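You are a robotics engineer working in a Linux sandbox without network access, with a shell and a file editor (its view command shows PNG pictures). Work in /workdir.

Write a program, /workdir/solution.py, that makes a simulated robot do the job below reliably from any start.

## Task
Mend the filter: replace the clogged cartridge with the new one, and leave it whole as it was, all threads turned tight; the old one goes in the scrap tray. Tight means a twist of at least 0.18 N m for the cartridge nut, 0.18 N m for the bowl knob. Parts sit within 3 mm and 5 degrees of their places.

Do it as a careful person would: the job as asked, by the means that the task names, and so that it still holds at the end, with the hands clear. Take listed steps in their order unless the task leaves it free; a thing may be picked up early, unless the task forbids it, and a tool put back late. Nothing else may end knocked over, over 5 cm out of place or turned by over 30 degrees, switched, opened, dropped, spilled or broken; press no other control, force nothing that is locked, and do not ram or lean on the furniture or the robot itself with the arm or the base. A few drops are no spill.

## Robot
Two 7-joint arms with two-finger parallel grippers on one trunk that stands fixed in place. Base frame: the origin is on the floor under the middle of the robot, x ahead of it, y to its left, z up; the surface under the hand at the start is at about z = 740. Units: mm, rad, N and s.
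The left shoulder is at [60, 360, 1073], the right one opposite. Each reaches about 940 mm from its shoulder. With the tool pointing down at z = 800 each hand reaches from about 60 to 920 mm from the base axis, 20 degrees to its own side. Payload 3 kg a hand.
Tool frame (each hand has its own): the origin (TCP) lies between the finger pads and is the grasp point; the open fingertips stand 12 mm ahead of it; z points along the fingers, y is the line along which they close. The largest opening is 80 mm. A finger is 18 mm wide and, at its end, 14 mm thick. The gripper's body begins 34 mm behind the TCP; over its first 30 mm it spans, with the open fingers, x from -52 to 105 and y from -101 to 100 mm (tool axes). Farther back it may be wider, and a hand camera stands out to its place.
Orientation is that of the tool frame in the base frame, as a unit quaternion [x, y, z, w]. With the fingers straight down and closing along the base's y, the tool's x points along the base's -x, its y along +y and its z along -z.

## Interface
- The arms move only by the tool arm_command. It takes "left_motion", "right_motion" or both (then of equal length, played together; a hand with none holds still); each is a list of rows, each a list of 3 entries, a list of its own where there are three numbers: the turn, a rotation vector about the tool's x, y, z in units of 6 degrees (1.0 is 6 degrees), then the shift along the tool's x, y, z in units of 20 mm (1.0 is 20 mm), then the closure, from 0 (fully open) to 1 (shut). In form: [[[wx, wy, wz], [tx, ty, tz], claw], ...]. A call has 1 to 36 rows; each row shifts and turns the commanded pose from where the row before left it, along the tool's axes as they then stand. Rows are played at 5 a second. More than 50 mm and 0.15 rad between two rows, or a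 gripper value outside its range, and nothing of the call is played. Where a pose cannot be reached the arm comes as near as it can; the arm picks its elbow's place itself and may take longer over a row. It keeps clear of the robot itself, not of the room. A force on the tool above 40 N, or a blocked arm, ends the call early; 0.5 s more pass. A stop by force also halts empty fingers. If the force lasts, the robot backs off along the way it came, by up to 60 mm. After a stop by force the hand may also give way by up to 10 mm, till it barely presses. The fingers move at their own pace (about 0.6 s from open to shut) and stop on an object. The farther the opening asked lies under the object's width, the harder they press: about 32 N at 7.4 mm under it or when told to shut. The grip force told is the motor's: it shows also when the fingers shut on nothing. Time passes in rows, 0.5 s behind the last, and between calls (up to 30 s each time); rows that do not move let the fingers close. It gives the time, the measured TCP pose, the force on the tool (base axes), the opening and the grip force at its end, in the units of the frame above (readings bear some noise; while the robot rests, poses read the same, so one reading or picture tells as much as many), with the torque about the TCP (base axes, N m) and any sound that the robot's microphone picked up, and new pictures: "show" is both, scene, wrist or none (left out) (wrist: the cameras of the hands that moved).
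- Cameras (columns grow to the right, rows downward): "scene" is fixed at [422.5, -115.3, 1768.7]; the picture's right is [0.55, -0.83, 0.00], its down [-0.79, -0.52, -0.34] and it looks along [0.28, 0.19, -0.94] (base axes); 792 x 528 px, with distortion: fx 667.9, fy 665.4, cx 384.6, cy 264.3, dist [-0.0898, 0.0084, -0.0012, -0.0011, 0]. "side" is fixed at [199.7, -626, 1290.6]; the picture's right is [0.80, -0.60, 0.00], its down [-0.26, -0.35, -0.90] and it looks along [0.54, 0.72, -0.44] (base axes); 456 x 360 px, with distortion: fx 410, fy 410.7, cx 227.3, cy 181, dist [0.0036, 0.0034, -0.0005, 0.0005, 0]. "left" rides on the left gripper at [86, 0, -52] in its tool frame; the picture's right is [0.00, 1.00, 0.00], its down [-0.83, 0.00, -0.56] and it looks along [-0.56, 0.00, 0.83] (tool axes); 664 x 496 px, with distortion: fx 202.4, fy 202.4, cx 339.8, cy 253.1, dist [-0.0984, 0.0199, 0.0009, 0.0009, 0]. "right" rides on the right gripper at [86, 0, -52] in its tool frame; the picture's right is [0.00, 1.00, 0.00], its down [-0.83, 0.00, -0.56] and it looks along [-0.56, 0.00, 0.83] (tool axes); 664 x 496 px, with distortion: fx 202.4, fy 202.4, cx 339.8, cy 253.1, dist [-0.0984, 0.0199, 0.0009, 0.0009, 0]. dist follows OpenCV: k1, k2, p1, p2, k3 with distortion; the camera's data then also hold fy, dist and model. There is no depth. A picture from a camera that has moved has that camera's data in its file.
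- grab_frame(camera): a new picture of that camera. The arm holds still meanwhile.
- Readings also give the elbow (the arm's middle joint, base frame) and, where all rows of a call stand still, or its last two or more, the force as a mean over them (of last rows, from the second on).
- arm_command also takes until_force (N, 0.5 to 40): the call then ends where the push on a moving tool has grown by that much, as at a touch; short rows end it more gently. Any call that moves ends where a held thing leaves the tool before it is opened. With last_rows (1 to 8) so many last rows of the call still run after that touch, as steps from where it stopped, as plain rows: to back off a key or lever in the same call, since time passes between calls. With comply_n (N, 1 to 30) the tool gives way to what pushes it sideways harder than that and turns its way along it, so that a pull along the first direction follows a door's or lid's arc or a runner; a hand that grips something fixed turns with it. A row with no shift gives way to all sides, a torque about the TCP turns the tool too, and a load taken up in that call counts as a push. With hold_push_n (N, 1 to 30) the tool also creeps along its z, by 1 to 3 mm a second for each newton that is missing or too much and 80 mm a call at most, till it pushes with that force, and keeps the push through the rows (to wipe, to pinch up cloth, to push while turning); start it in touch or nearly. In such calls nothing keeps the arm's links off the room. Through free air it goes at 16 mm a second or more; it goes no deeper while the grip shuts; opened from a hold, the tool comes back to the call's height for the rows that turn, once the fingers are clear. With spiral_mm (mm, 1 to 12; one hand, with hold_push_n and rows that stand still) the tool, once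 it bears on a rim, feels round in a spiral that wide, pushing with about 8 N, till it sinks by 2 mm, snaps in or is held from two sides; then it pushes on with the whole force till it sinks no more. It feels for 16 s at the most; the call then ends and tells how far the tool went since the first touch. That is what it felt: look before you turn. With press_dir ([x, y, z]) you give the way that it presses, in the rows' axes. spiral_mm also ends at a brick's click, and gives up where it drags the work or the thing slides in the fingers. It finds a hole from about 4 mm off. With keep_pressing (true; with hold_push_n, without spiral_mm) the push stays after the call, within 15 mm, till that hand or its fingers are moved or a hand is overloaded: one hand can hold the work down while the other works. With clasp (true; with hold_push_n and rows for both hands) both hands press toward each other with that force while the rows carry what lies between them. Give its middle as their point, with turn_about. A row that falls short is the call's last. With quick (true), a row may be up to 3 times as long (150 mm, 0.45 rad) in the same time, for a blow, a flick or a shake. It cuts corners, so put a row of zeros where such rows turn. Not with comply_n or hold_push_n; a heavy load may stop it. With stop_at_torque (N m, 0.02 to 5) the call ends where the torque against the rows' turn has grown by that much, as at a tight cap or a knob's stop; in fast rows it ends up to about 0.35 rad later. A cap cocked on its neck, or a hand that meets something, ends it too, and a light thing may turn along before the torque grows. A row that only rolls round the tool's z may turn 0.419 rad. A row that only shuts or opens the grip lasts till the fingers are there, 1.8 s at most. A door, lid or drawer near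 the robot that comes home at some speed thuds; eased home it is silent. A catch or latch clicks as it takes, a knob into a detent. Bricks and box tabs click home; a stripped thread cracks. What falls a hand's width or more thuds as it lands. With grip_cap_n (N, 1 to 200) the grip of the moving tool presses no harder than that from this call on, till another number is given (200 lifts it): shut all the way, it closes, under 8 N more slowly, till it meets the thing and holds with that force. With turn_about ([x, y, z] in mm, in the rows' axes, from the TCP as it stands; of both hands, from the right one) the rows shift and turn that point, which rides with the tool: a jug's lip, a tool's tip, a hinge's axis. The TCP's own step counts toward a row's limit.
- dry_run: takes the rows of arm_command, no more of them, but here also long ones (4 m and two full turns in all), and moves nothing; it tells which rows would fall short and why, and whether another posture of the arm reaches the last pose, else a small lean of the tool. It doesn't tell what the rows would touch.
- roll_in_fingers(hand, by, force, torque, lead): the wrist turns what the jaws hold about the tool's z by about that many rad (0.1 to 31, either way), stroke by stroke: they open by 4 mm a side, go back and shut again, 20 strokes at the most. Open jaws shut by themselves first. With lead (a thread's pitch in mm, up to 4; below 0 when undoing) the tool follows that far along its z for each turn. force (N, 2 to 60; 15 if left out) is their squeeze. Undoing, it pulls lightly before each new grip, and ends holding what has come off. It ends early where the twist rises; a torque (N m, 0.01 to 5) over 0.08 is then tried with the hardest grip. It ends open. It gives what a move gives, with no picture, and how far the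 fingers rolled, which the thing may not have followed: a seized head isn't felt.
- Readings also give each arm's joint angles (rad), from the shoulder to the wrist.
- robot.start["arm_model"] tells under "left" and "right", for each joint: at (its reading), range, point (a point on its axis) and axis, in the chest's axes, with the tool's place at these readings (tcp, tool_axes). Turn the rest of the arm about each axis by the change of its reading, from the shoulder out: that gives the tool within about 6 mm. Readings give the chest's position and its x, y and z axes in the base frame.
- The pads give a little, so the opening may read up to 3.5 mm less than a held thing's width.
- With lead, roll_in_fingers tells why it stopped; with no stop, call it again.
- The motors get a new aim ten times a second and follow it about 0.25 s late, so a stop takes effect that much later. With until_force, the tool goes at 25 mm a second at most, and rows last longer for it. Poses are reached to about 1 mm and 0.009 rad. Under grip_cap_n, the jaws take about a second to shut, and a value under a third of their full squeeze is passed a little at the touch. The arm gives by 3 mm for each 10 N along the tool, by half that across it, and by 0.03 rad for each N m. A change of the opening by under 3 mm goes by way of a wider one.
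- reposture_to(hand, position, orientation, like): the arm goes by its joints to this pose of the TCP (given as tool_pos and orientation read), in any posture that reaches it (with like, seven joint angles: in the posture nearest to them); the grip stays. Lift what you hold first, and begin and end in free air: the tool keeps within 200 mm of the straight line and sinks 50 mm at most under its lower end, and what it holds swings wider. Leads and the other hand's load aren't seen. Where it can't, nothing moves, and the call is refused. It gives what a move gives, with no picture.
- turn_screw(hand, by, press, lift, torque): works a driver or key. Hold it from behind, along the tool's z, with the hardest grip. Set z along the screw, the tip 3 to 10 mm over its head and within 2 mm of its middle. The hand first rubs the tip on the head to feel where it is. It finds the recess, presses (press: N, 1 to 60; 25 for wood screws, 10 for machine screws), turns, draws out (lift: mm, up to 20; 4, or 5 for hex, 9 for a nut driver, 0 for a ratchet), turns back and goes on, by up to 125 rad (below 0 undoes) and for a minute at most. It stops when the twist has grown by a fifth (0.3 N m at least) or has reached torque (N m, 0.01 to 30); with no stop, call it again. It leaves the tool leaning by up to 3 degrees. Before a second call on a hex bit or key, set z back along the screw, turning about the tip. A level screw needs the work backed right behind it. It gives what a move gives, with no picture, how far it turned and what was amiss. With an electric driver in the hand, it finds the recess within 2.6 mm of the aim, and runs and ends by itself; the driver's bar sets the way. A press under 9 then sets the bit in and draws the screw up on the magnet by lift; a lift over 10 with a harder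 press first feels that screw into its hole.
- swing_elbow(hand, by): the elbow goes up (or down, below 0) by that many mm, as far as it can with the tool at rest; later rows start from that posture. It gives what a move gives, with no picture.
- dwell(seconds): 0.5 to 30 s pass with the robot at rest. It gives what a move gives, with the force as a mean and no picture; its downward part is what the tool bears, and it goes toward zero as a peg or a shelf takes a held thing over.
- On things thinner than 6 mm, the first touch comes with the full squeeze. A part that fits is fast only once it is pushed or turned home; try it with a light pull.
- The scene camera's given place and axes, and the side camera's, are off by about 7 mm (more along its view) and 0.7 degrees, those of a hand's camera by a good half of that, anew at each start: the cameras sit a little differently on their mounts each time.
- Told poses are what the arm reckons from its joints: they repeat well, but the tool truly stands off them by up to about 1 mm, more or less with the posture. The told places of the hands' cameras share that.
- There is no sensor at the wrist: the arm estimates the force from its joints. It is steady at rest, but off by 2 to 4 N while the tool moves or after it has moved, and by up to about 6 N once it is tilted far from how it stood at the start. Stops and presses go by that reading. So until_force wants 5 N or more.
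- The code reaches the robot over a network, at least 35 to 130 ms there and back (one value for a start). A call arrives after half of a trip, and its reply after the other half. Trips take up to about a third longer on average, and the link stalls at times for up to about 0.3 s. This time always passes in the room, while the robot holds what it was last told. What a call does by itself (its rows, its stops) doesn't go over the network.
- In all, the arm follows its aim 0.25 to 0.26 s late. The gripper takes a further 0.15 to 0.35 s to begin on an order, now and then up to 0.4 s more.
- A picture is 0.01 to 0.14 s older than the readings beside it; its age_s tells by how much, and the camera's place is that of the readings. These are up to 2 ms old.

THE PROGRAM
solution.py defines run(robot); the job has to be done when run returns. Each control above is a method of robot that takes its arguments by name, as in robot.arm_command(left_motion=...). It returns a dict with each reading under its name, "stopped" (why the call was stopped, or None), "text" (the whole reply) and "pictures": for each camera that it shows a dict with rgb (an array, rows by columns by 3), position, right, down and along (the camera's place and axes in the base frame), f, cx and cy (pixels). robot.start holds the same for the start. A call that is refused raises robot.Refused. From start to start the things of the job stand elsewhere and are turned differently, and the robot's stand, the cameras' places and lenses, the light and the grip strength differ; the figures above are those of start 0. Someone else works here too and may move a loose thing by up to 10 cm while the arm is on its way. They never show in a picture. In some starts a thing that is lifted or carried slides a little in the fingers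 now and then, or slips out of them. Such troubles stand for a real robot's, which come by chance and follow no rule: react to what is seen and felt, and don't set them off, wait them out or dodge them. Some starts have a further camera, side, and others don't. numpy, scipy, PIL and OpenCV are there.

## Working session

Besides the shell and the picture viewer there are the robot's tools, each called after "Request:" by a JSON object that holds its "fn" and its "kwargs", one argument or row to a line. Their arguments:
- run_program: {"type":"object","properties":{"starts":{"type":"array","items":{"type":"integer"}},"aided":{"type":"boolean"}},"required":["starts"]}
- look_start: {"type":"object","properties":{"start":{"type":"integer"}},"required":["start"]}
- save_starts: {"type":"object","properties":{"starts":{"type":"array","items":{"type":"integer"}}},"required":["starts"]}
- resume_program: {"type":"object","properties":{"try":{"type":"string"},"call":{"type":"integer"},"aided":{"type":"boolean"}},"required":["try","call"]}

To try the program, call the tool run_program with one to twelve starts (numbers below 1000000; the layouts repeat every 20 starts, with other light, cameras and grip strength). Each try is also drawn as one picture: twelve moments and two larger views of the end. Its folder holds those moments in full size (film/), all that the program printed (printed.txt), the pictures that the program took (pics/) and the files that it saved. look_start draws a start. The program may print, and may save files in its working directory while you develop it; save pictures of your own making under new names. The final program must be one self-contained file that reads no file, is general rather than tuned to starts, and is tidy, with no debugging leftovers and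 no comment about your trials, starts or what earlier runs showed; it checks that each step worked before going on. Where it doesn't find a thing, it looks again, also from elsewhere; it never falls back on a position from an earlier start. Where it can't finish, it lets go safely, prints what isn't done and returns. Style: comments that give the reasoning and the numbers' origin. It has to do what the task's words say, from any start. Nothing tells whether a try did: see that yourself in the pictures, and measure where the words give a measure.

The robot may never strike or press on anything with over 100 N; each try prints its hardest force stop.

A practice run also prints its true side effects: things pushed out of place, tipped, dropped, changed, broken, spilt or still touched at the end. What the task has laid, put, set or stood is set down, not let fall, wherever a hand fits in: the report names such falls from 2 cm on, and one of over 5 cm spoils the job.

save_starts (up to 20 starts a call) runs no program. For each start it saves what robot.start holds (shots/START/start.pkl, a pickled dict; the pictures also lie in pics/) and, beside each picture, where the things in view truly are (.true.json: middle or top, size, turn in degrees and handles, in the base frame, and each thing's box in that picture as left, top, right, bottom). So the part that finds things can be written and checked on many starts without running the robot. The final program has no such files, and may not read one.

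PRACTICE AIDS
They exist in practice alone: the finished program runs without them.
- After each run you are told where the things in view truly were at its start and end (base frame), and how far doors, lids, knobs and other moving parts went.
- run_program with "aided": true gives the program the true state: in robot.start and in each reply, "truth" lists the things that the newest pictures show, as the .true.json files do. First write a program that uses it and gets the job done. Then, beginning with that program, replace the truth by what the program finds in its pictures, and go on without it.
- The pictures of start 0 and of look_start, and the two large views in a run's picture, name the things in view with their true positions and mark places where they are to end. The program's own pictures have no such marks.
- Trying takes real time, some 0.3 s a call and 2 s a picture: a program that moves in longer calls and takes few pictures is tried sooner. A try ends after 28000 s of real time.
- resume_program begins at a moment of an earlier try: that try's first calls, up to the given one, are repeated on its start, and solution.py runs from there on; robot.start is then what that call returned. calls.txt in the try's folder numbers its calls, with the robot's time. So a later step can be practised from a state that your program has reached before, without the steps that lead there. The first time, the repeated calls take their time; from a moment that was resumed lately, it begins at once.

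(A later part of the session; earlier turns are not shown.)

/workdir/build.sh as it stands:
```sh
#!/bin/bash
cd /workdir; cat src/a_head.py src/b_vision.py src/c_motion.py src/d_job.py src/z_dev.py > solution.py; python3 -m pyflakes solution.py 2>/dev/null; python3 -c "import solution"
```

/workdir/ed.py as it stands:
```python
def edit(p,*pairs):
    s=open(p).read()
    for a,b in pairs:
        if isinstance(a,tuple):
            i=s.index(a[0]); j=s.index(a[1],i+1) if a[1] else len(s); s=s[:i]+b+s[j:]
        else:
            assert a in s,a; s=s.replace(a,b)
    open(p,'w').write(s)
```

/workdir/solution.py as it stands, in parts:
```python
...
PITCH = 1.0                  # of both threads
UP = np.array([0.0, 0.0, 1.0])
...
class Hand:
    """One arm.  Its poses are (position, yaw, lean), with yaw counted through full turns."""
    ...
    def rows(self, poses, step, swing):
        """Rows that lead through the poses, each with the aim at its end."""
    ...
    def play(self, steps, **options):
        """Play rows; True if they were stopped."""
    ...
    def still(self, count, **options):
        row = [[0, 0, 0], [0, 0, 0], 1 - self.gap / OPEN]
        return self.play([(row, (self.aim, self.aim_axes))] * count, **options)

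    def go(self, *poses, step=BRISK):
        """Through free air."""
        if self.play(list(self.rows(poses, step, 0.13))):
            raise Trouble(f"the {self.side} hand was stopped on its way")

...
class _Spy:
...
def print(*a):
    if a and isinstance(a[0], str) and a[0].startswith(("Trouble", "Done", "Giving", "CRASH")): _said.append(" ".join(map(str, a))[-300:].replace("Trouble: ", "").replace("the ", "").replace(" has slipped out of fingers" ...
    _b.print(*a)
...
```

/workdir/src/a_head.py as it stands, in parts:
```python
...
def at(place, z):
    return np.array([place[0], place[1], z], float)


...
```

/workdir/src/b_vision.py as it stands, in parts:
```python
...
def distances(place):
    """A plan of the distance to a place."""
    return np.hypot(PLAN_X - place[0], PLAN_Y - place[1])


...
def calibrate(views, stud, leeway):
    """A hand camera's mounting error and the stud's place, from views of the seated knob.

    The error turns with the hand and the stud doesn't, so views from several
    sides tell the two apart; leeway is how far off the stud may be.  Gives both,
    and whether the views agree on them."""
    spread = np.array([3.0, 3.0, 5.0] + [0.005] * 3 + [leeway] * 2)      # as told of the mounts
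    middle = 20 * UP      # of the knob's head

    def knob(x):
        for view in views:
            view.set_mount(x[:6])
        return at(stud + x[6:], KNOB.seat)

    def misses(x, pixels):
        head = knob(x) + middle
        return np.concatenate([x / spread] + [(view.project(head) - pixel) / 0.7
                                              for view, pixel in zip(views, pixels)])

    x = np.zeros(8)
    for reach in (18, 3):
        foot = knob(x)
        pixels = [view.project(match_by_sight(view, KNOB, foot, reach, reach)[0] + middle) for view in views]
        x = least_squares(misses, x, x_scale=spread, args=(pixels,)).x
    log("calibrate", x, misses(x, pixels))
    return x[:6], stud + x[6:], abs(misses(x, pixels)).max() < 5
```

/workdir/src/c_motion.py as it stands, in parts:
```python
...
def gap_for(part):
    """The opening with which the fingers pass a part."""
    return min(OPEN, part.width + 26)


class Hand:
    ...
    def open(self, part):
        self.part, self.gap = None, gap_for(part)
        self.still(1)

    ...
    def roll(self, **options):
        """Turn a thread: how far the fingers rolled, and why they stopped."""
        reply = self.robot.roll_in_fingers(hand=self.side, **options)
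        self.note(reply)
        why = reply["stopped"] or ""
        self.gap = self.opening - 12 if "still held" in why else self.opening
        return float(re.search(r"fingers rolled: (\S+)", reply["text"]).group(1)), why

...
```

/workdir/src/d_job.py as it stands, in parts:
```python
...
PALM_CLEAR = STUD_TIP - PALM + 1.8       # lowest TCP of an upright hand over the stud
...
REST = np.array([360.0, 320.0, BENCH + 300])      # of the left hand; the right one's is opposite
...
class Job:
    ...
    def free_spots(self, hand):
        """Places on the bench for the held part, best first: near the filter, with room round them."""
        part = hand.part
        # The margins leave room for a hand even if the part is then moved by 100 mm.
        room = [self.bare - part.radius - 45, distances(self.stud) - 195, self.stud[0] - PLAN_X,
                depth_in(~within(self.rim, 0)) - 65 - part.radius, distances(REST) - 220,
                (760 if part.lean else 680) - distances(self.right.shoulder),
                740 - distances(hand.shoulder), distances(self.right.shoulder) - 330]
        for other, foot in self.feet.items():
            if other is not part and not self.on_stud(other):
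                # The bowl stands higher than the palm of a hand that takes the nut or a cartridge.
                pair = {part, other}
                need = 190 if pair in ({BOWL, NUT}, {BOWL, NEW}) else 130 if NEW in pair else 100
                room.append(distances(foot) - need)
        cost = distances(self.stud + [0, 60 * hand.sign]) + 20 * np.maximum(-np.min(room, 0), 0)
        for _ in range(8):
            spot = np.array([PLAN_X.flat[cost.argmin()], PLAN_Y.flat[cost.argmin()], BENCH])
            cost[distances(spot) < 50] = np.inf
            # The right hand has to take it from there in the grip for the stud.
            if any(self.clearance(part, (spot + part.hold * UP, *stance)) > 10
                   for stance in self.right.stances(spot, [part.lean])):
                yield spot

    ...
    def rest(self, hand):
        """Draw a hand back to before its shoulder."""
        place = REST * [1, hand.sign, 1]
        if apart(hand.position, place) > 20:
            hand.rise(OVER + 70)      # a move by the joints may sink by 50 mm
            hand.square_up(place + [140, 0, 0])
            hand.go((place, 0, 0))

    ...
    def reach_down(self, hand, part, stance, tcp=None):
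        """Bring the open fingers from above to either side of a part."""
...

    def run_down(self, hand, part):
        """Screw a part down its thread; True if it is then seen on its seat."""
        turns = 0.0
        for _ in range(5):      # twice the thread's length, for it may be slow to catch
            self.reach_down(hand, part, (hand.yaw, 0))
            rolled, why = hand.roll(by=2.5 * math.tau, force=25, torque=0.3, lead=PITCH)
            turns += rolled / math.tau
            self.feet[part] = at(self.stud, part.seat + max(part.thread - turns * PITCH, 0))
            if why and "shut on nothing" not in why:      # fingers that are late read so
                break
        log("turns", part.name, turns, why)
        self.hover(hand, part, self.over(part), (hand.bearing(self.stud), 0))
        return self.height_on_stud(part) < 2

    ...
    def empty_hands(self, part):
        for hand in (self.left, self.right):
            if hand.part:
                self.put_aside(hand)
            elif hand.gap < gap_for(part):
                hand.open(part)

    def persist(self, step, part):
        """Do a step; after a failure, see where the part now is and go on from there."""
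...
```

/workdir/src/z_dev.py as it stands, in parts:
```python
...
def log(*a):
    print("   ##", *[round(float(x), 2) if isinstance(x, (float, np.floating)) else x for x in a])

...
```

```bash
cd /workdir && cp -r src old/src_020 && cat > src/z_exp.py <<'E'

def _run(robot):
    hand = Hand(robot, "right"); hand.gap = 44
    DZ = 0
    if DZ: hand.go((hand.aim + DZ * UP, hand.yaw, 0))
    r = robot.roll_in_fingers(hand="right", by=2.5 * math.tau, force=25, torque=0.3, lead=PITCH)
    _b.print(r["text"][:1500])
def run(robot):
    _run(_Spy(robot))
E
./build.sh; cat src/z_exp.py >> solution.py; sed -n 204,209p runs/020_start33/calls.txt; grep -E "^(206|208|276) " runs/020_start33/printed.txt
```

```text
204 700.8 s arm_command
205 702.0 s arm_command
206 764.4 s roll_in_fingers
207 765.2 s arm_command
208 797.0 s roll_in_fingers
209 799.0 s arm_command
206 [764.4] roll ['right', 15.71, 25, 0.3, 1.0] r p [550.0, -80.3, 843.6] yl 0.00 0.016 F [-0.1, 1.1, 0.4] Mz -0.07 op 43.7 0.0 q [0.1, 0.6, 0.4] el [224, -241, 1329] fingers rolled: 15.708 | strokes: 7
208 [797.0] roll ['right', 15.71, 25, 0.3, 1.0] r p [549.7, -80.6, 843.4] yl -0.74 0.002 F [1.2, 3.4, 1.0] Mz 0.11 op 42.9 0.0 q [0.3, 0.6, 1.1] el [208, -214, 1325] stops so far: 1, the hardest at 40 N | stopped: the force on the tool passed its limit at 40 N (the readings are from after the stop); the commanded pose is now the measured one | fingers rolled: 8.203 | strokes: 4
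276 [1163.3] roll ['right', 15.71, 25, 0.3, 1.0] r p [550.3, -80.5, 843.8] yl -0.54 -0.011 F [0.9, 0.7, -1.0] Mz -0.07 op 44.0 0.2 q [0.3, 0.6, 0.9] el [209, -219, 1327] stops so far: 2, the hardest at 40 N | stopped: the force on the tool passed its limit at 40 N (the readings are from after the stop); the commanded pose is now the measured one | fingers rolled: 8.203 | strokes: 4
```

Request:
{"fn": "resume_program", "kwargs": {
  "try": "020_start33",
  "call": 207,
  "aided": true
}}

```text
start 33: the program ran to its end; ended at 808 s after 1 calls; force stops 1, the hardest at 40 N; side effects: none; picture: runs/021_start33/film.png
truly, at the start (base frame, mm): new cartridge middle [462.0, -32.0, 766.0], turned 83.0 degrees; filter bowl middle [550.0, -80.0, 818.0], turned -90.0 degrees; cartridge nut middle [550.0, -80.0, 830.0], turned -90.0 degrees; bowl knob middle [550.0, -80.0, 879.0], turned -90.0 degrees; clogged cartridge middle [550.0, -80.0, 796.0], turned -90.0 degrees; scrap tray top [555.0, -360.0, 744.0], turned -90.0 degrees; scrap tray middle [555.0, -360.0, 757.0], turned -90.0 degrees
truly, at the end (base frame, mm): new cartridge middle [550.0, -79.0, 796.0], turned 91.0 degrees; filter bowl middle [346.0, -178.0, 788.0], turned -93.0 degrees; cartridge nut middle [550.0, -80.0, 832.0], turned 174.0 degrees; bowl knob middle [431.0, -236.0, 753.0], turned -91.0 degrees; clogged cartridge middle [557.0, -358.0, 770.0], turned -119.0 degrees; scrap tray top [555.0, -360.0, 744.0], turned -90.0 degrees; filter leaflet middle [844.0, -55.0, 873.0], turned -91.0 degrees; scrap tray middle [555.0, -360.0, 757.0], turned -90.0 degrees
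        T: new cartridge [550.0, -79.0, 796.0] yaw 91.0 tilt 0 ; filter bowl [346.0, -178.0, 788.0] yaw -93.0 tilt 0 ; cartridge nut [550.0, -80.0, 833.0] yaw 105.0 tilt 0 ; bowl knob [431.0, -236.0, 753.0] yaw -91.0 tilt 0 ; clogged cartridge [557.0, -358.0, 770.0] yaw -119.0 tilt 0 ; filter leaflet [844.0, -55.0, 873.0] yaw -91.0 tilt 0 ; scrap tray [555.0, -360.0, 757.0] yaw -90.0 tilt 0
1 [807.7] roll ['right', 15.71, 25, 0.3, 1.0] r p [551.1, -80.4, 843.5] yl -1.02 0.001 F [1.6, 0.6, 1.4] Mz 0.08 op 42.9 0.0 q [0.4, 0.6, 1.3] el [204, -206, 1323] stops so far: 1, the hardest at 40 N | stopped: the force on the tool passed its limit at 40 N (the readings are from after the stop); the commanded pose is now the measured one | fingers rolled: 11.345 | strokes: 5
        T: cartridge nut [550.0, -80.0, 832.0] yaw 174.0 tilt 0 rel [-1.1, 0.4, -11.5]
clock: 807.7
left_tool_pos: [360.1, 319.9, 1039.5]
left_orientation: [-0.001, 1.0, 0.001, -0.001]
left_wrist_force: [-0.2, -1.8, -1.2]
left_moment: [-0.1, 0.14, 0.14]
left_opening: 79.9
left_grasp_force: 0.0
left_joint angles: [0.075, -0.775, 0.058, 2.84, 0.045, 1.079, 0.096]
left_elbow: [-101.8, 366.9, 1356.0]
right_tool_pos: [551.1, -80.4, 843.5]
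right_orientation: [0.488, 0.873, -0.006, -0.004]
right_wrist_force: [1.6, 0.6, 1.4]
right_moment: [0.02, 0.09, 0.08]
right_opening: 42.9
right_grasp_force: 0.0
right_joint angles: [1.0, 0.464, -0.473, 2.145, 0.363, 0.623, 1.29]
right_elbow: [204.0, -206.0, 1322.8]
chest position: [-0.0, 0.2, 1073.1]
chest axes: [[1.0, 0.0, 0.0], [0.0, 1.0, -0.0001], [0.0, 0.0001, 1.0]]
stops so far: 1, the hardest at 40 N
stopped: the force on the tool passed its limit at 40 N (the readings are from after the stop); the commanded pose is now the measured one
fingers rolled: 11.345
strokes: 5
```

```bash
cd /workdir && cat > src/z_exp.py <<'E'

def _run(robot):
    hand = Hand(robot, "right"); hand.gap = 44
    top = hand.aim + 3 * UP
    for yaw in (0, -1.0, 1.5, 3.0, 0):
        hand.go((top, hand.yaw, 0), (top, yaw, 0))
        hand.play(list(hand.rows([(top - 10 * UP, yaw, 0)], 0.4, 0.05)), until_force=7)
        hand.still(3)
    hand.go((top - 0.5 * UP, 0, 0))
    r = robot.roll_in_fingers(hand="right", by=2.5 * math.tau, force=25, torque=0.3, lead=PITCH)
def run(robot):
    _run(_Spy(robot))
E
./build.sh; cat src/z_exp.py >> solution.py
```

```text
(no output)
```

Request:
{"fn": "resume_program", "kwargs": {
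  "try": "020_start33",
  "call": 207,
  "aided": true
}}

```text
start 33: the program ran to its end; ended at 873 s after 17 calls; force stops 0; side effects: none; picture: runs/022_start33/film.png
truly, at the start (base frame, mm): new cartridge middle [462.0, -32.0, 766.0], turned 83.0 degrees; filter bowl middle [550.0, -80.0, 818.0], turned -90.0 degrees; cartridge nut middle [550.0, -80.0, 830.0], turned -90.0 degrees; bowl knob middle [550.0, -80.0, 879.0], turned -90.0 degrees; clogged cartridge middle [550.0, -80.0, 796.0], turned -90.0 degrees; scrap tray top [555.0, -360.0, 744.0], turned -90.0 degrees; scrap tray middle [555.0, -360.0, 757.0], turned -90.0 degrees
truly, at the end (base frame, mm): new cartridge middle [550.0, -79.0, 796.0], turned 91.0 degrees; filter bowl middle [346.0, -178.0, 788.0], turned -93.0 degrees; cartridge nut middle [550.0, -80.0, 831.0], turned -75.0 degrees; bowl knob middle [431.0, -236.0, 753.0], turned -91.0 degrees; clogged cartridge middle [557.0, -358.0, 770.0], turned -119.0 degrees; scrap tray top [555.0, -360.0, 744.0], turned -90.0 degrees; filter leaflet middle [844.0, -55.0, 873.0], turned -91.0 degrees; scrap tray middle [555.0, -360.0, 757.0], turned -90.0 degrees
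0 q [0.1, 0.6, 0.4] el [223, -241, 1330] stopped in row 19 (right hand): TOUCH
3 [771.9] arm_ [3] r p [550.7, -80.6, 843.2] yl 0.00 -0.006 F [0.6, 2.0, 0.6] Mz 0.11 op 43.7 0.0 q [0.1, 0.6, 0.4] el [223, -241, 1330] 
4 [774.3] arm_ [9] r p [550.2, -81.0, 848.3] yl -1.01 -0.003 F [1.1, 0.5, 1.2] Mz -0.03 op 43.7 0.1 q [0.3, 0.6, 1.4] el [210, -224, 1329] 
5 [778.4] arm_ [26, 7] r p [550.1, -81.2, 843.5] yl -1.00 -0.004 F [-0.1, 2.5, 3.6] Mz 0.12 op 43.7 0.0 q [0.3, 0.6, 1.3] el [212, -222, 1327] stopped in row 17 (right hand): TOUCH
6 [779.6] arm_ [3] r p [550.2, -81.1, 843.5] yl -1.00 -0.003 F [-0.6, 2.3, 3.6] Mz 0.02 op 43.7 0.1 q [0.3, 0.6, 1.3] el [212, -222, 1327] 
7 [784.4] arm_ [21] r p [550.7, -80.2, 848.2] yl 1.50 -0.001 F [1.6, 1.4, 0.0] Mz 0.02 op 43.7 0.0 q [-0.1, 0.6, -0.9] el [240, -275, 1332] 
8 [788.8] arm_ [26, 7] r p [550.6, -80.0, 843.4] yl 1.50 -0.003 F [1.5, -0.7, -0.4] Mz -0.02 op 43.7 0.1 q [-0.1, 0.6, -0.9] el [242, -274, 1330] stopped in row 19 (right hand): TOUCH
9 [790.0] arm_ [3] r p [550.7, -79.9, 843.4] yl 1.50 -0.003 F [1.2, -0.7, -0.2] Mz -0.01 op 43.7 0.0 q [-0.1, 0.6, -0.9] el [242, -274, 1330] 
10 [793.2] arm_ [13] r p [550.6, -80.8, 847.8] yl 3.00 0.002 F [2.0, 1.8, 1.0] Mz 0.02 op 43.7 0.1 q [-0.3, 0.6, -2.3] el [258, -307, 1328] 
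11 [797.2] arm_ [25, 7] r p [550.4, -80.4, 843.1] yl 3.00 -0.000 F [-0.1, 2.2, 1.0] Mz 0.01 op 43.7 0.0 q [-0.3, 0.6, -2.3] el [260, -307, 1326] stopped in row 17 (right hand): TOUCH
12 [798.4] arm_ [3] r p [550.5, -80.3, 843.1] yl 3.00 -0.000 F [-0.1, 2.0, 1.0] Mz 0.03 op 43.7 0.1 q [-0.3, 0.6, -2.3] el [260, -307, 1326] 
13 [804.0] arm_ [25] r p [550.6, -81.3, 848.1] yl -0.01 0.004 F [-0.8, 2.0, 2.0] Mz -0.05 op 43.7 0.0 q [0.1, 0.6, 0.5] el [227, -251, 1332] 
14 [808.5] arm_ [26, 7] r p [551.0, -81.0, 843.5] yl -0.00 0.002 F [1.8, 1.3, 0.8] Mz 0.08 op 43.7 0.1 q [0.1, 0.6, 0.5] el [229, -251, 1330] stopped in row 20 (right hand): TOUCH
15 [809.7] arm_ [3] r p [551.0, -80.9, 843.5] yl -0.00 0.002 F [2.0, 0.9, -0.3] Mz 0.1 op 43.7 0.1 q [0.1, 0.6, 0.5] el [229, -251, 1330] 
16 [810.5] arm_ [1] r p [550.3, -80.0, 847.0] yl 0.00 -0.006 F [1.6, 0.7, 0.7] Mz 0.01 op 43.7 0.0 q [0.1, 0.6, 0.5] el [227, -251, 1332] 
17 [872.7] roll ['right', 15.71, 25, 0.3, 1.0] r p [549.8, -80.1, 844.9] yl -0.00 0.004 F [1.7, 1.8, 0.4] Mz -0.02 op 42.9 0.1 q [0.1, 0.6, 0.4] el [222, -239, 1329] fingers rolled: 15.708 | strokes: 7
        T: cartridge nut [550.0, -80.0, 831.0] yaw -75.0 tilt 0 rel [0.2, 0.1, -13.9]
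```

```bash
cd /workdir && python3 - <<'E'
from ed import edit
edit('src/b_vision.py',('for reach in (18, 3):','for reach in (18, 8, 3):'))
edit('src/d_job.py',
(('    def run_down(self, hand, part):','        log("turns"'),'''    def run_down(self, hand, part):
        """Screw a part down its thread; True if it is then seen on its seat."""
        left = part.thread
        for _ in range(8):      # enough for twice the thread, as the fingers may slip
            # The hand follows the thread, so it starts high enough to end over the stud's tip.
            stretch = np.clip(left, PITCH, 2.5 * PITCH)
            tcp = at(self.stud, max(part.seat + left + part.hold, PALM_CLEAR + stretch))
            self.reach_down(hand, part, (hand.yaw, 0), tcp)
            rolled, why = hand.roll(by=stretch / PITCH * math.tau, force=25, torque=0.3, lead=PITCH)
            left = max(left - rolled / math.tau * PITCH, 0)
            if "twist" in why or "too hard" in why:
                break
'''),
('log("turns", part.name, turns, why)','log("turns", part.name, left, _, why)\n        self.feet[part] = at(self.stud, part.seat + left)'),
('''                740 - distances(hand.shoulder), distances(self.right.shoulder) - 330]
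''','''                distances(self.right.shoulder) - 330]
        if hand is self.left:
            room += [740 - distances(hand.shoulder), distances(REST * [1, -1, 1]) - 330]
'''),
('''            elif hand.gap < gap_for(part):
                hand.open(part)
''','''            elif hand.gap < gap_for(part):
                hand.open(part)
        self.rest(self.left)
'''))
E
./build.sh; python3 -c "import solution"; grep -E "stance|Trouble" runs/018_start117/printed.txt | tail -22 | cut -c1-100;  grep -E "stance (left|right) new|Trouble| l p .* op 5" runs/020_start126/printed.txt | cut -c1-100
```

```text
   ## no stance left new cartridge [ 476. -248.  782.] 21 21
   ## stance left new cartridge -0.0 0 0.0 39.2
Trouble: the new cartridge finds nothing to stand on
   ## no stance left new cartridge [ 476. -248.  782.] 21 21
   ## stance left new cartridge -0.0 0 0.0 39.2
Trouble: the new cartridge finds nothing to stand on
   ## no stance left new cartridge [ 476. -248.  782.] 21 21
   ## stance left new cartridge -0.0 0 0.0 39.2
Trouble: the new cartridge has slipped out of the fingers
   ## stance right new cartridge 0.0 0 0.0 64.0
   ## stance right new cartridge -0.99 0.7 2.9 27.3
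   ## stance right new cartridge -0.99 0.7 2.85 27.3
   ## stance right new cartridge -1.36 0.7 2.87 44.52
   ## stance right cartridge nut -0.01 0.0 0.07 45.05
   ## stance right cartridge nut -0.01 0.0 0.01 45.26
   ## stance right cartridge nut 0.03 0.0 0.03 51.2
   ## stance right filter bowl -0.03 0.0 0.04 56.0
   ## stance right filter bowl -0.04 0.0 0.04 56.0
   ## stance right filter bowl 0.03 0.0 0.04 123.0
   ## stance right bowl knob -0.01 0.0 0.01 18.0
   ## stance right bowl knob -0.01 0.0 0.01 18.0
   ## stance right bowl knob 0.03 0.0 0.04 144.32
   ## no stance right new cartridge [821.2 231.6 782. ] 0 0
   ## no stance right new cartridge [821.2 231.6 782. ] 0 0
   ## stance left new cartridge -0.0 0 0.0 48.0
   ## stance left new cartridge -0.0 0 0.0 48.0
Trouble: the new cartridge is not where it stood
   ## no stance right new cartridge [768.2 242.8 832. ] 0 0
   ## stance left new cartridge -0.0 0 0.0 78.0
   ## no stance right new cartridge [767.6 243.2 782. ] 0 0
   ## no stance right new cartridge [767.6 243.2 782. ] 0 0
   ## stance left new cartridge -0.0 0 0.0 48.0
   ## stance left new cartridge -0.0 0 0.0 48.0
162 [644.6] arm_ [1] l p [768.5, 242.4, 782.2] yl -0.01 -0.006 F [0.1, 0.0, 2.1] Mz 0.13 op 54.2 26.
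164 [646.1] arm_ [4, 14.0] l p [768.0, 242.3, 791.4] yl -0.01 -0.004 F [1.0, 0.4, 0.7] Mz 0.16 op 54
165 [649.2] arm_ [13] l p [767.8, 241.8, 944.2] yl -0.01 -0.004 F [1.6, 0.2, -0.7] Mz 0.02 op 54.2 2
   ## stance left new cartridge -0.0 0 0.0 48.0
168 [653.3] arm_ [6] l p [611.9, 159.1, 943.9] yl 0.00 0.002 F [1.0, 0.5, 1.1] Mz 0.1 op 54.2 27.3 q
169 [656.0] arm_ [11] l p [611.9, 158.3, 822.3] yl 0.00 -0.004 F [0.9, 1.0, 1.4] Mz 0.16 op 54.2 27.
171 [660.4] arm_ [17, 7.0] l p [612.5, 159.1, 782.2] yl -0.01 -0.006 F [2.1, 1.1, 1.4] Mz 0.11 op 54
   ## stance right new cartridge -1.34 0.7 3.02 17.64
   ## stance right new cartridge -1.34 0.7 2.95 17.64
   ## stance right new cartridge -1.39 0.7 2.85 43.29
```

```bash
cd /workdir && cat build.sh && wc -l src/*.py && cat src/a_head.py src/b_vision.py
```

```text
#!/bin/bash
cd /workdir; cat src/a_head.py src/b_vision.py src/c_motion.py src/d_job.py src/z_dev.py > solution.py; python3 -m pyflakes solution.py 2>/dev/null; python3 -c "import solution"
  114 src/a_head.py
  325 src/b_vision.py
  205 src/c_motion.py
  600 src/d_job.py
   57 src/z_dev.py
   32 src/z_drop.py
   12 src/z_exp.py
 1345 total
"""Replace the cartridge of the vacuum filter.

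The leaflet's order on the head's stud is: cartridge, nut, bowl, knob.  The
right hand takes these off, stands the good ones on the bench and the clogged
cartridge in the scrap tray, builds the filter up again with the new cartridge
and tightens both threads.  The left hand only brings near what the right one
cannot reach.  Each step is checked by sight or feel; if it has failed, the
part is looked for anew and the step is done again.

Units are mm, rad, N and N m, in the base frame.  A part's place is always the
middle of its foot.
"""
import math
import re
from contextlib import suppress
from dataclasses import dataclass, replace
from functools import cache

import cv2
import numpy as np
from scipy import ndimage
from scipy.optimize import least_squares
from scipy.spatial.transform import Rotation

# ------------------------------------------------------------------ the things

BENCH = 740.0                # given with the robot
STUD_TIP = BENCH + 137.0     # a 107 mm stud on a head 30 mm high
PORT_RADIUS, PORT_Z = 68.0, BENCH + 18.0     # the head's two brass ports
TRAY_FLOOR, TRAY_RIM = BENCH + 4.0, BENCH + 35.0
PITCH = 1.0                  # of both threads
UP = np.array([0.0, 0.0, 1.0])
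UPRIGHT = np.eye(3)


@dataclass(frozen=True)
class Part:
    """A round part, with its measures taken from its foot."""
    name: str
    colour: str      # of its top
    drums: tuple     # its opaque cylinders: (radius, from, to), upward
    bore: float      # radius of the hole in its top, 0 for none
    radius: float    # over all
    width: float     # between the fingers
    hold: float      # height of the TCP in a good grip
    seat: float      # z of its foot in the whole filter
    sure: float      # the score from which a match in a picture is the part itself
    thread: float = 0.0      # how far over its seat it comes off its thread
    lean: float = 0.0        # of the hand that holds it
    lies: tuple = ()         # the tilts at which its shape lets it rest after a fall

    @property
    def height(self):
        return self.drums[-1][2]

    @property
    def top_radius(self):
        return self.drums[-1][0]

    def extent(self, angle, start=0.0):
        """How far it reaches from a point on its axis, at an angle to that axis."""
        return max(radius * abs(math.sin(angle)) + (z - start) * math.cos(angle)
                   for radius, *ends in self.drums for z in ends)


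# The fingertips stand 12 mm ahead of the TCP: 'hold' keeps them 2 mm over the
# bowl's dome and the nut's flange.  The stud stands 55 mm out of a cartridge,
# more than the fingers are long, so there the hand leans to let it pass.
KNOB = Part("bowl knob", "pink", ((8.5, 0, 13.7), (17.2, 13.7, 24.5), (15, 26, 26)),
            bore=0, radius=17.2, width=33, hold=19, seat=BENCH + 126, sure=0.6, thread=6.3,
            lies=(1.05, math.pi / 2, math.pi))
BOWL = Part("filter bowl", "black", ((18.7, 77.5, 96),),
            bore=3.5, radius=43, width=38, hold=94, seat=BENCH + 30, sure=0.44)
NUT = Part("cartridge nut", "brass", ((19.8, 1, 2.2), (14.3, 2.2, 16)),
           bore=4.9, radius=20, width=28, hold=17, seat=BENCH + 82, sure=0.6, thread=6.3,
           lies=(2.0, math.pi))
NEW = Part("new cartridge", "steel", ((27.3, 0, 52),),
           bore=11.6, radius=27.5, width=54, hold=42, seat=BENCH + 30, sure=0.56, lean=0.7,
           lies=(math.pi / 2,))
OLD = replace(NEW, name="clogged cartridge")
# On its side, a cartridge's caps mirror the bench; it is known by the pleats between them.
PLEATED = replace(NEW, colour="pleats", drums=((27.3, 0, 6), (26.5, 6, 46), (27.3, 46, 52)))


class Trouble(Exception):
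    """A step has failed."""


class OutOfReach(Trouble):
    """A hand has no way to grip at some place."""


def at(place, z):
    return np.array([place[0], place[1], z], float)


def level(angle):
    """The level direction at this angle from the x axis."""
    return np.stack([np.cos(angle), np.sin(angle), 0 * angle], -1)


def apart(a, b):
    """Distance seen from above."""
    return math.hypot(a[0] - b[0], a[1] - b[1])


def turn(rotvec):
    return Rotation.from_rotvec(rotvec).as_matrix()


def ramp(x, low, high):
    return np.clip((x - low) / (high - low), 0.0, 1.0)


# ---------------------------------------------------------------------- seeing

CELL = 2.0      # of the plan of the bench, which covers what the arms reach
PLAN_X, PLAN_Y = np.meshgrid(np.arange(200.0, 1050.0, CELL),
                             np.arange(-640.0, 600.0, CELL), indexing="ij")
BENCH_RGB = np.array([100.0, 118.0, 130.0])


class View:
    """One picture, with its camera's pose and its colours evened out."""

    def __init__(self, picture, mount=np.zeros(6)):
        self.picture = picture
        self.set_mount(mount)
        # Exposure and colour cast differ, so the bench serves as the grey card:
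        # it is the bluer half of what shows where the bench top lies.
        rgb = picture["rgb"].astype(np.float32)
        floor = np.dstack([PLAN_X, PLAN_Y, 0 * PLAN_X + BENCH])[40:300:6, ::6]
        uv = self.project(floor.reshape(-1, 3))
        shown = self.sample(rgb, uv[self.inside(uv)])
        blue = (shown[:, 2] - shown[:, 0]) / (shown.sum(1) + 30)
        self.rgb = rgb * (BENCH_RGB / np.median(shown[blue >= np.median(blue)], 0)).astype(np.float32)
        # Edges are taken from log brightness and two chroma channels, so that
        # those in the hand's shadow count like the others.
        r, g, b = cv2.split(np.log(cv2.GaussianBlur(self.rgb, (0, 0), 0.8) + 25))
        tones = np.dstack([(r + g + b) / 3, 1.5 * (r - g), 1.5 * (g - b)])
        self.slopes = [cv2.Sobel(tones, -1, dx, 1 - dx, scale=0.125) for dx in (1, 0)]

    def set_mount(self, mount):
        """Correct the told pose by a shift and a turn in the camera's axes."""
        axes = np.column_stack([self.picture[k] for k in ("right", "down", "along")])
        self.eye = np.asarray(self.picture["position"], float) + axes @ mount[:3]
        self.axes = axes @ turn(mount[3:])

    def project(self, points):
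        pic = self.picture
        x, y, z = np.moveaxis((points - self.eye) @ self.axes, -1, 0)
        # The lens model holds only within the field of view.
        unseen = np.hypot(x, y) > z * 1.1 * pic["rgb"].shape[1] / pic["f"]
        x, y = x / np.maximum(z, 1), y / np.maximum(z, 1)
        k1, k2, p1, p2, k3 = pic.get("dist", np.zeros(5))
        rr = x * x + y * y
        gain = 1 + rr * (k1 + rr * (k2 + rr * k3))
        u = pic["f"] * (x * gain + 2 * p1 * x * y + p2 * (rr + 2 * x * x)) + pic["cx"]
        v = pic.get("fy", pic["f"]) * (y * gain + p1 * (rr + 2 * y * y) + 2 * p2 * x * y) + pic["cy"]
        return np.where(unseen[..., None], -99.0, np.stack([u, v], -1))

    def sight(self, point):
        """The direction in which a point is seen, and two directions across it."""
        return np.linalg.svd((point - self.eye)[None])[2]

    def inside(self, uv):
        return np.all((uv >= 0) & (uv <= np.array(self.picture["rgb"].shape[1::-1]) - 1), -1)

    @staticmethod
    def sample(image, uv):
        grid = uv.reshape(-1, uv.shape[-2], 2).astype(np.float32)
        return cv2.remap(image, grid, None, cv2.INTER_LINEAR).reshape(uv.shape[:-1] + (-1,))

    def colours(self, points):
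        return self.sample(self.rgb, self.project(points))

    def plan(self, z):
        """The picture redrawn from above; it is true for what lies at height z."""
        return self.colours(np.dstack([PLAN_X, PLAN_Y, 0 * PLAN_X + z]))

    def across(self, points, tangents):
        """Pixels of points on an outline, and the outline's normals there."""
        uv = self.project(points)
        along = self.project(points + 0.2 * tangents) - uv
        along /= np.linalg.norm(along, axis=-1, keepdims=True) + 1e-9
        return uv, along[..., ::-1] * [1, -1]

    def edge(self, uv, normals):
        """How plain an edge crosses the normals at these pixels, from 0 to 1."""
        slope = sum(self.sample(s, uv) * normals[..., i, None] for i, s in enumerate(self.slopes))
        power = (slope ** 2).sum(-1)
        return np.sqrt(power / (power + 0.08 ** 2))      # grain is about 0.01


def likeness(rgb, colour):
    """How well evened-out pixels match a colour, from 0 to 1."""
    light = rgb.sum(-1) / 3
    red = (rgb[..., 0] - rgb[..., 1]) / (3 * light + 20)
    yellow = (rgb[..., 1] - rgb[..., 2]) / (3 * light + 20)
    plain = ramp(np.hypot(red, yellow), 0.10, 0.07) * (light > 0)
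    if colour == "red":
        return ramp(red - 1.5 * np.maximum(yellow, 0), 0.03, 0.09)
    if colour == "pink":      # red under a sheen
        return ramp(red - 1.5 * np.maximum(yellow, 0), 0.015, 0.045)
    if colour == "brass":
        return ramp(yellow, 0.05, 0.11) * ramp(red, 0.0, 0.04)
    if colour == "black":
        return plain * ramp(light, 110, 85)
    if colour == "bench":
        return ramp(red + yellow, -0.015, -0.04) * ramp(light, 45, 65)
    if colour == "pleats":      # white or soiled: all but the ground
        return (1 - likeness(rgb, "bench")) * (1 - likeness(rgb, "red")) * (light > 0)
    return plain      # steel mirrors the room, so it may be of any brightness


def outline(part, eye):
    """The edges that show of an upright part at the origin: points, tangents."""
    out = level(np.linspace(0, math.tau, 48, endpoint=False))
    around = np.cross(UP, out)
    aside = math.hypot(eye[0], eye[1])
    edges = []
    for radius, low, high in part.drums:
        edges += [(radius * out + z * UP, around) for z in {low, high}]
        if aside > radius:
            for a in math.atan2(eye[1], eye[0]) + math.acos(radius / aside) * np.array([-1, 1]):
                flank = np.outer(np.arange(low + 2, high, 5), UP) + radius * level(a)
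                edges.append((flank, 0 * flank + UP))
    if part.bore:
        edges += [(part.bore * out[::2] + z * UP, around[::2]) for z in (part.drums[0][1], part.height)]
    if part is BOWL:      # its rim shows all round through the clear wall
        edges.append(((part.radius - 0.5) * out + UP, around))
    points, tangents = map(np.concatenate, zip(*edges))
    shown = ~hidden(part, points, eye)
    return points[shown], tangents[shown]


def hidden(part, points, eye):
    """Which points an upright part at the origin hides from an eye."""
    ray = eye - points + 1e-6
    nearest = -(points[:, :2] * ray[:, :2]).sum(1) / (ray[:, :2] ** 2).sum(1)
    result = np.zeros(len(points), bool)
    for radius, low, high in part.drums:
        # Each drum counts as 0.1 mm smaller, so that it spares its own near edges.
        middle = ((low + high) / 2 - points[:, 2]) / ray[:, 2]
        half = ((high - low) / 2 - 0.1) / abs(ray[:, 2])
        enter, leave = np.maximum(middle - half, 0), middle + half
        passing = points + ray * np.clip(nearest, enter, leave)[:, None]
        result |= (leave > enter) & (np.hypot(*passing[:, :2].T) < radius - 0.1)
    return result


def lattice(reach, step, *directions):
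    """All sums of multiples of step, up to reach, along the directions."""
    ticks = step * np.arange(-round(reach / step), round(reach / step) + 1)
    return np.stack(np.meshgrid(*[ticks] * len(directions)), -1).reshape(-1, len(directions)) @ directions


def patch(part, tilt):
    """Points at which to read a part's colour: on its top or, if it lies, round its middle."""
    radius = 0.25 * part.bore + 0.75 * part.top_radius
    z = part.height if tilt[2, 2] > 0.7 else np.mean(part.drums[1][1:])
    return radius * level(np.linspace(0, math.tau, 16, endpoint=False)) + z * UP


def best_match(view, part, feet, tilt=UPRIGHT):
    """The one of these places where outline and colour fit best, and how well."""
    points, tangents = outline(part, (view.eye - feet.mean(0)) @ tilt)
    edges = view.edge(*view.across(feet[:, None] + points @ tilt.T, tangents @ tilt.T))
    colour = likeness(view.colours(feet[:, None] + patch(part, tilt) @ tilt.T), part.colour)
    scores = edges.mean(1) * (0.5 + 0.5 * colour.mean(1))
    return feet[scores.argmax()], scores.max()


def match(view, part, foot, reach, directions=np.eye(3)[:2], tilt=UPRIGHT):
    """Search round a place, coarsely and then finely; level unless told otherwise."""
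    foot, _ = best_match(view, part, foot + lattice(reach, 1.0, *directions), tilt)
    return best_match(view, part, foot + lattice(1.2, 0.2, *directions), tilt)


def match_by_sight(view, part, foot, reach, depth=8):
    """Like match, but only the line of sight counts, not how near the part looks.

    A camera that sits wrongly along its view makes it look too large or small."""
    ray, *sideways = view.sight(foot + part.height * UP)
    seen, score = max((match(view, part, foot + along * ray, reach, sideways)
                       for along in np.linspace(-depth, depth, 9)), key=lambda fit: fit[1])
    ray = seen + 0.8 * part.height * UP - view.eye      # its edges lie mostly near its top
    return seen + ray * (foot[2] - seen[2]) / ray[2], score


def ring_mean(plan, inner, outer):
    """At each cell of a plan, its mean over a ring round that cell."""
    ticks = CELL * np.arange(-round(outer / CELL), round(outer / CELL) + 1)
    radius = np.hypot(*np.meshgrid(ticks, ticks))
    kernel = ((radius >= inner) & (radius <= outer)).astype(np.float32)
    return cv2.filter2D(plan.astype(np.float32), -1, kernel / kernel.sum())


def distances(place):
    """A plan of the distance to a place."""
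    return np.hypot(PLAN_X - place[0], PLAN_Y - place[1])


def depth_in(mask):
    """A plan of how far each cell lies inside a mask."""
    return CELL * ndimage.distance_transform_edt(mask)


def read(plan, x, y):
    """A plan's values at some places."""
    cells = [(x - PLAN_X[0, 0]) / CELL, (y - PLAN_Y[0, 0]) / CELL]
    return ndimage.map_coordinates(plan, cells, order=1, mode="nearest")


def peaks(score, count, allowed=True):
    """Places of a plan's highest summits, within a mask."""
    cells = np.argwhere((score == ndimage.maximum_filter(score, 11)) & (score > 0.01) & allowed)
    cells = sorted(map(tuple, cells), key=lambda cell: -score[cell])[:count]
    return [np.array([PLAN_X[cell], PLAN_Y[cell]]) for cell in cells]


def find_filter(views):
    """The stud's place: a red disc at the knob's height, between two brass ports.

    The leaflet shows the like, but not at heights on which the views agree."""
    knob, brass = 0, 0
    for view in views:
        red = likeness(view.plan(KNOB.seat + 22), "red")
        knob += ring_mean(red, 0, 15) * (1 - ring_mean(red, 22, 36)) ** 2
        brass += ring_mean(likeness(view.plan(PORT_Z), "brass"), 0, 12)
    ports = 0
    for angle in np.arange(0, math.pi, math.pi / 18):
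        step = np.round(PORT_RADIUS / CELL * np.array([np.cos(angle), np.sin(angle)])).astype(int)
        ports = np.maximum(ports, np.roll(brass, step, (0, 1)) * np.roll(brass, -step, (0, 1)))
    score = knob * np.sqrt(np.maximum(ports, 0))
    return peaks(score, 1)[0] if score.max() > 0.3 else None


def find_tray(view):
    """The corners of the scrap tray, a red patch of 140 by 130 mm."""
    red = likeness(view.plan(TRAY_RIM - 8), "red") > 0.5
    red = cv2.morphologyEx(red.astype(np.uint8), cv2.MORPH_CLOSE, np.ones((3, 3)))
    for contour in cv2.findContours(red, cv2.RETR_EXTERNAL, cv2.CHAIN_APPROX_SIMPLE)[0]:
        box = cv2.minAreaRect(contour)
        short, long = sorted(box[1])
        if 115 < CELL * short and CELL * long < 175 and cv2.contourArea(contour) > 0.6 * short * long:
            return CELL * cv2.boxPoints(box)[:, ::-1] + [PLAN_X[0, 0], PLAN_Y[0, 0]]
    return None


def within(corners, margin):
    """The plan's cells inside a rectangle that is widened by a margin."""
    cells = True
    for side in np.diff(corners[:3], axis=0):
        length = np.linalg.norm(side)
        along = (np.dstack([PLAN_X, PLAN_Y]) - corners.mean(0)) @ side / length
        cells &= abs(along) < length / 2 + margin
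    return cells


def bare_bench(views):
    """The cells of the plan where any of the views shows the bench itself."""
    return np.max([ring_mean(likeness(view.plan(BENCH), "bench"), 0, 6) for view in views], 0) > 0.5


def find_upright(view, part, allowed, floor=BENCH):
    """Where the part most likely stands, within a mask of the plan: its foot, and a score."""
    plan = view.plan(floor + part.height)
    tones = np.log(cv2.GaussianBlur(plan, (0, 0), 0.7) + 25)
    slope_x, slope_y = (cv2.Sobel(tones, -1, dx, 1 - dx, scale=0.125) for dx in (0, 1))
    rims = 0
    radii = [r for r in (part.top_radius, part.bore) if r > 5 * CELL]
    for angle in np.arange(0, math.tau, math.pi / 12):
        out = np.array([np.cos(angle), np.sin(angle)])
        edge = np.minimum(np.linalg.norm(slope_x * out[0] + slope_y * out[1], axis=-1), 0.15)
        for radius in radii:
            rims += np.roll(edge, -np.round(radius / CELL * out).astype(int), (0, 1))
    colour = ring_mean(likeness(plan, part.colour), part.bore + 2, part.top_radius - 2)
    if floor == BENCH:      # the parts drawn on the leaflet have no bench round them
        allowed = allowed & (ring_mean(likeness(plan, "bench"), part.radius + 8, part.radius + 30) > 0.3)
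    found = [match(view, part, at(place, floor), 4) for place in peaks(rims * colour, 6, allowed)]
    return max(found, key=lambda item: item[1], default=(None, 0.0))


def match_tipped(view, part, pivot, height, angle, reach):
    """The best fit at any heading, for a part tipped about a point of its axis: foot, score, tilt."""
    def fit(heading, pivot, reach):
        tilt = turn(angle * np.cross(UP, level(heading)))
        foot, score = match(view, part, pivot - height * tilt[:, 2], reach, tilt=tilt)
        return score, heading, foot, tilt

    headings = np.arange(0, math.tau if angle < math.pi else 0.1, math.pi / 12)
    _, heading, foot, tilt = max(fit(heading, pivot, reach) for heading in headings)
    score, _, foot, tilt = max(fit(heading + step, foot + height * tilt[:, 2], 3)
                               for step in np.linspace(-0.15, 0.15, 7))
    return foot, score, tilt


def find_fallen(view, part, allowed, floor=BENCH):
    """Where the part most likely lies, within a mask of the plan: its foot, a score, its tilt."""
    if part in (NEW, OLD):
        part = PLEATED
    plan = view.plan(floor + part.top_radius)
    ground = likeness(plan, "bench" if floor == BENCH else "red")
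    blobs = ring_mean(likeness(plan, part.colour) * (1 - ground), 0, part.top_radius) \
        * ramp(ring_mean(ground, part.radius + 15, part.radius + 35), 0.2, 0.8)
    middle = 0.55 * part.height
    found = [match_tipped(view, part, at(place, floor + part.extent(math.pi - angle, middle)),
                          middle, angle, 0.65 * part.radius)
             for place in peaks(blobs, 3, allowed) for angle in part.lies]
    return max(found, key=lambda item: item[1], default=(None, 0.0, UPRIGHT))


def calibrate(views, stud, leeway):
    """A hand camera's mounting error and the stud's place, from views of the seated knob.

    The error turns with the hand and the stud doesn't, so views from several
    sides tell the two apart; leeway is how far off the stud may be.  Gives both,
    and whether the views agree on them."""
    spread = np.array([3.0, 3.0, 5.0] + [0.005] * 3 + [leeway] * 2)      # as told of the mounts
    middle = 20 * UP      # of the knob's head

    def knob(x):
        for view in views:
            view.set_mount(x[:6])
        return at(stud + x[6:], KNOB.seat)

    def misses(x, pixels):
        head = knob(x) + middle
        return np.concatenate([x / spread] + [(view.project(head) - pixel) / 0.7
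                                              for view, pixel in zip(views, pixels)])

    x = np.zeros(8)
    for reach in (18, 8, 3):
        foot = knob(x)
        pixels = [view.project(match_by_sight(view, KNOB, foot, reach, reach)[0] + middle) for view in views]
        x = least_squares(misses, x, x_scale=spread, args=(pixels,)).x
    log("calibrate", x, misses(x, pixels))
    return x[:6], stud + x[6:], abs(misses(x, pixels)).max() < 5
```

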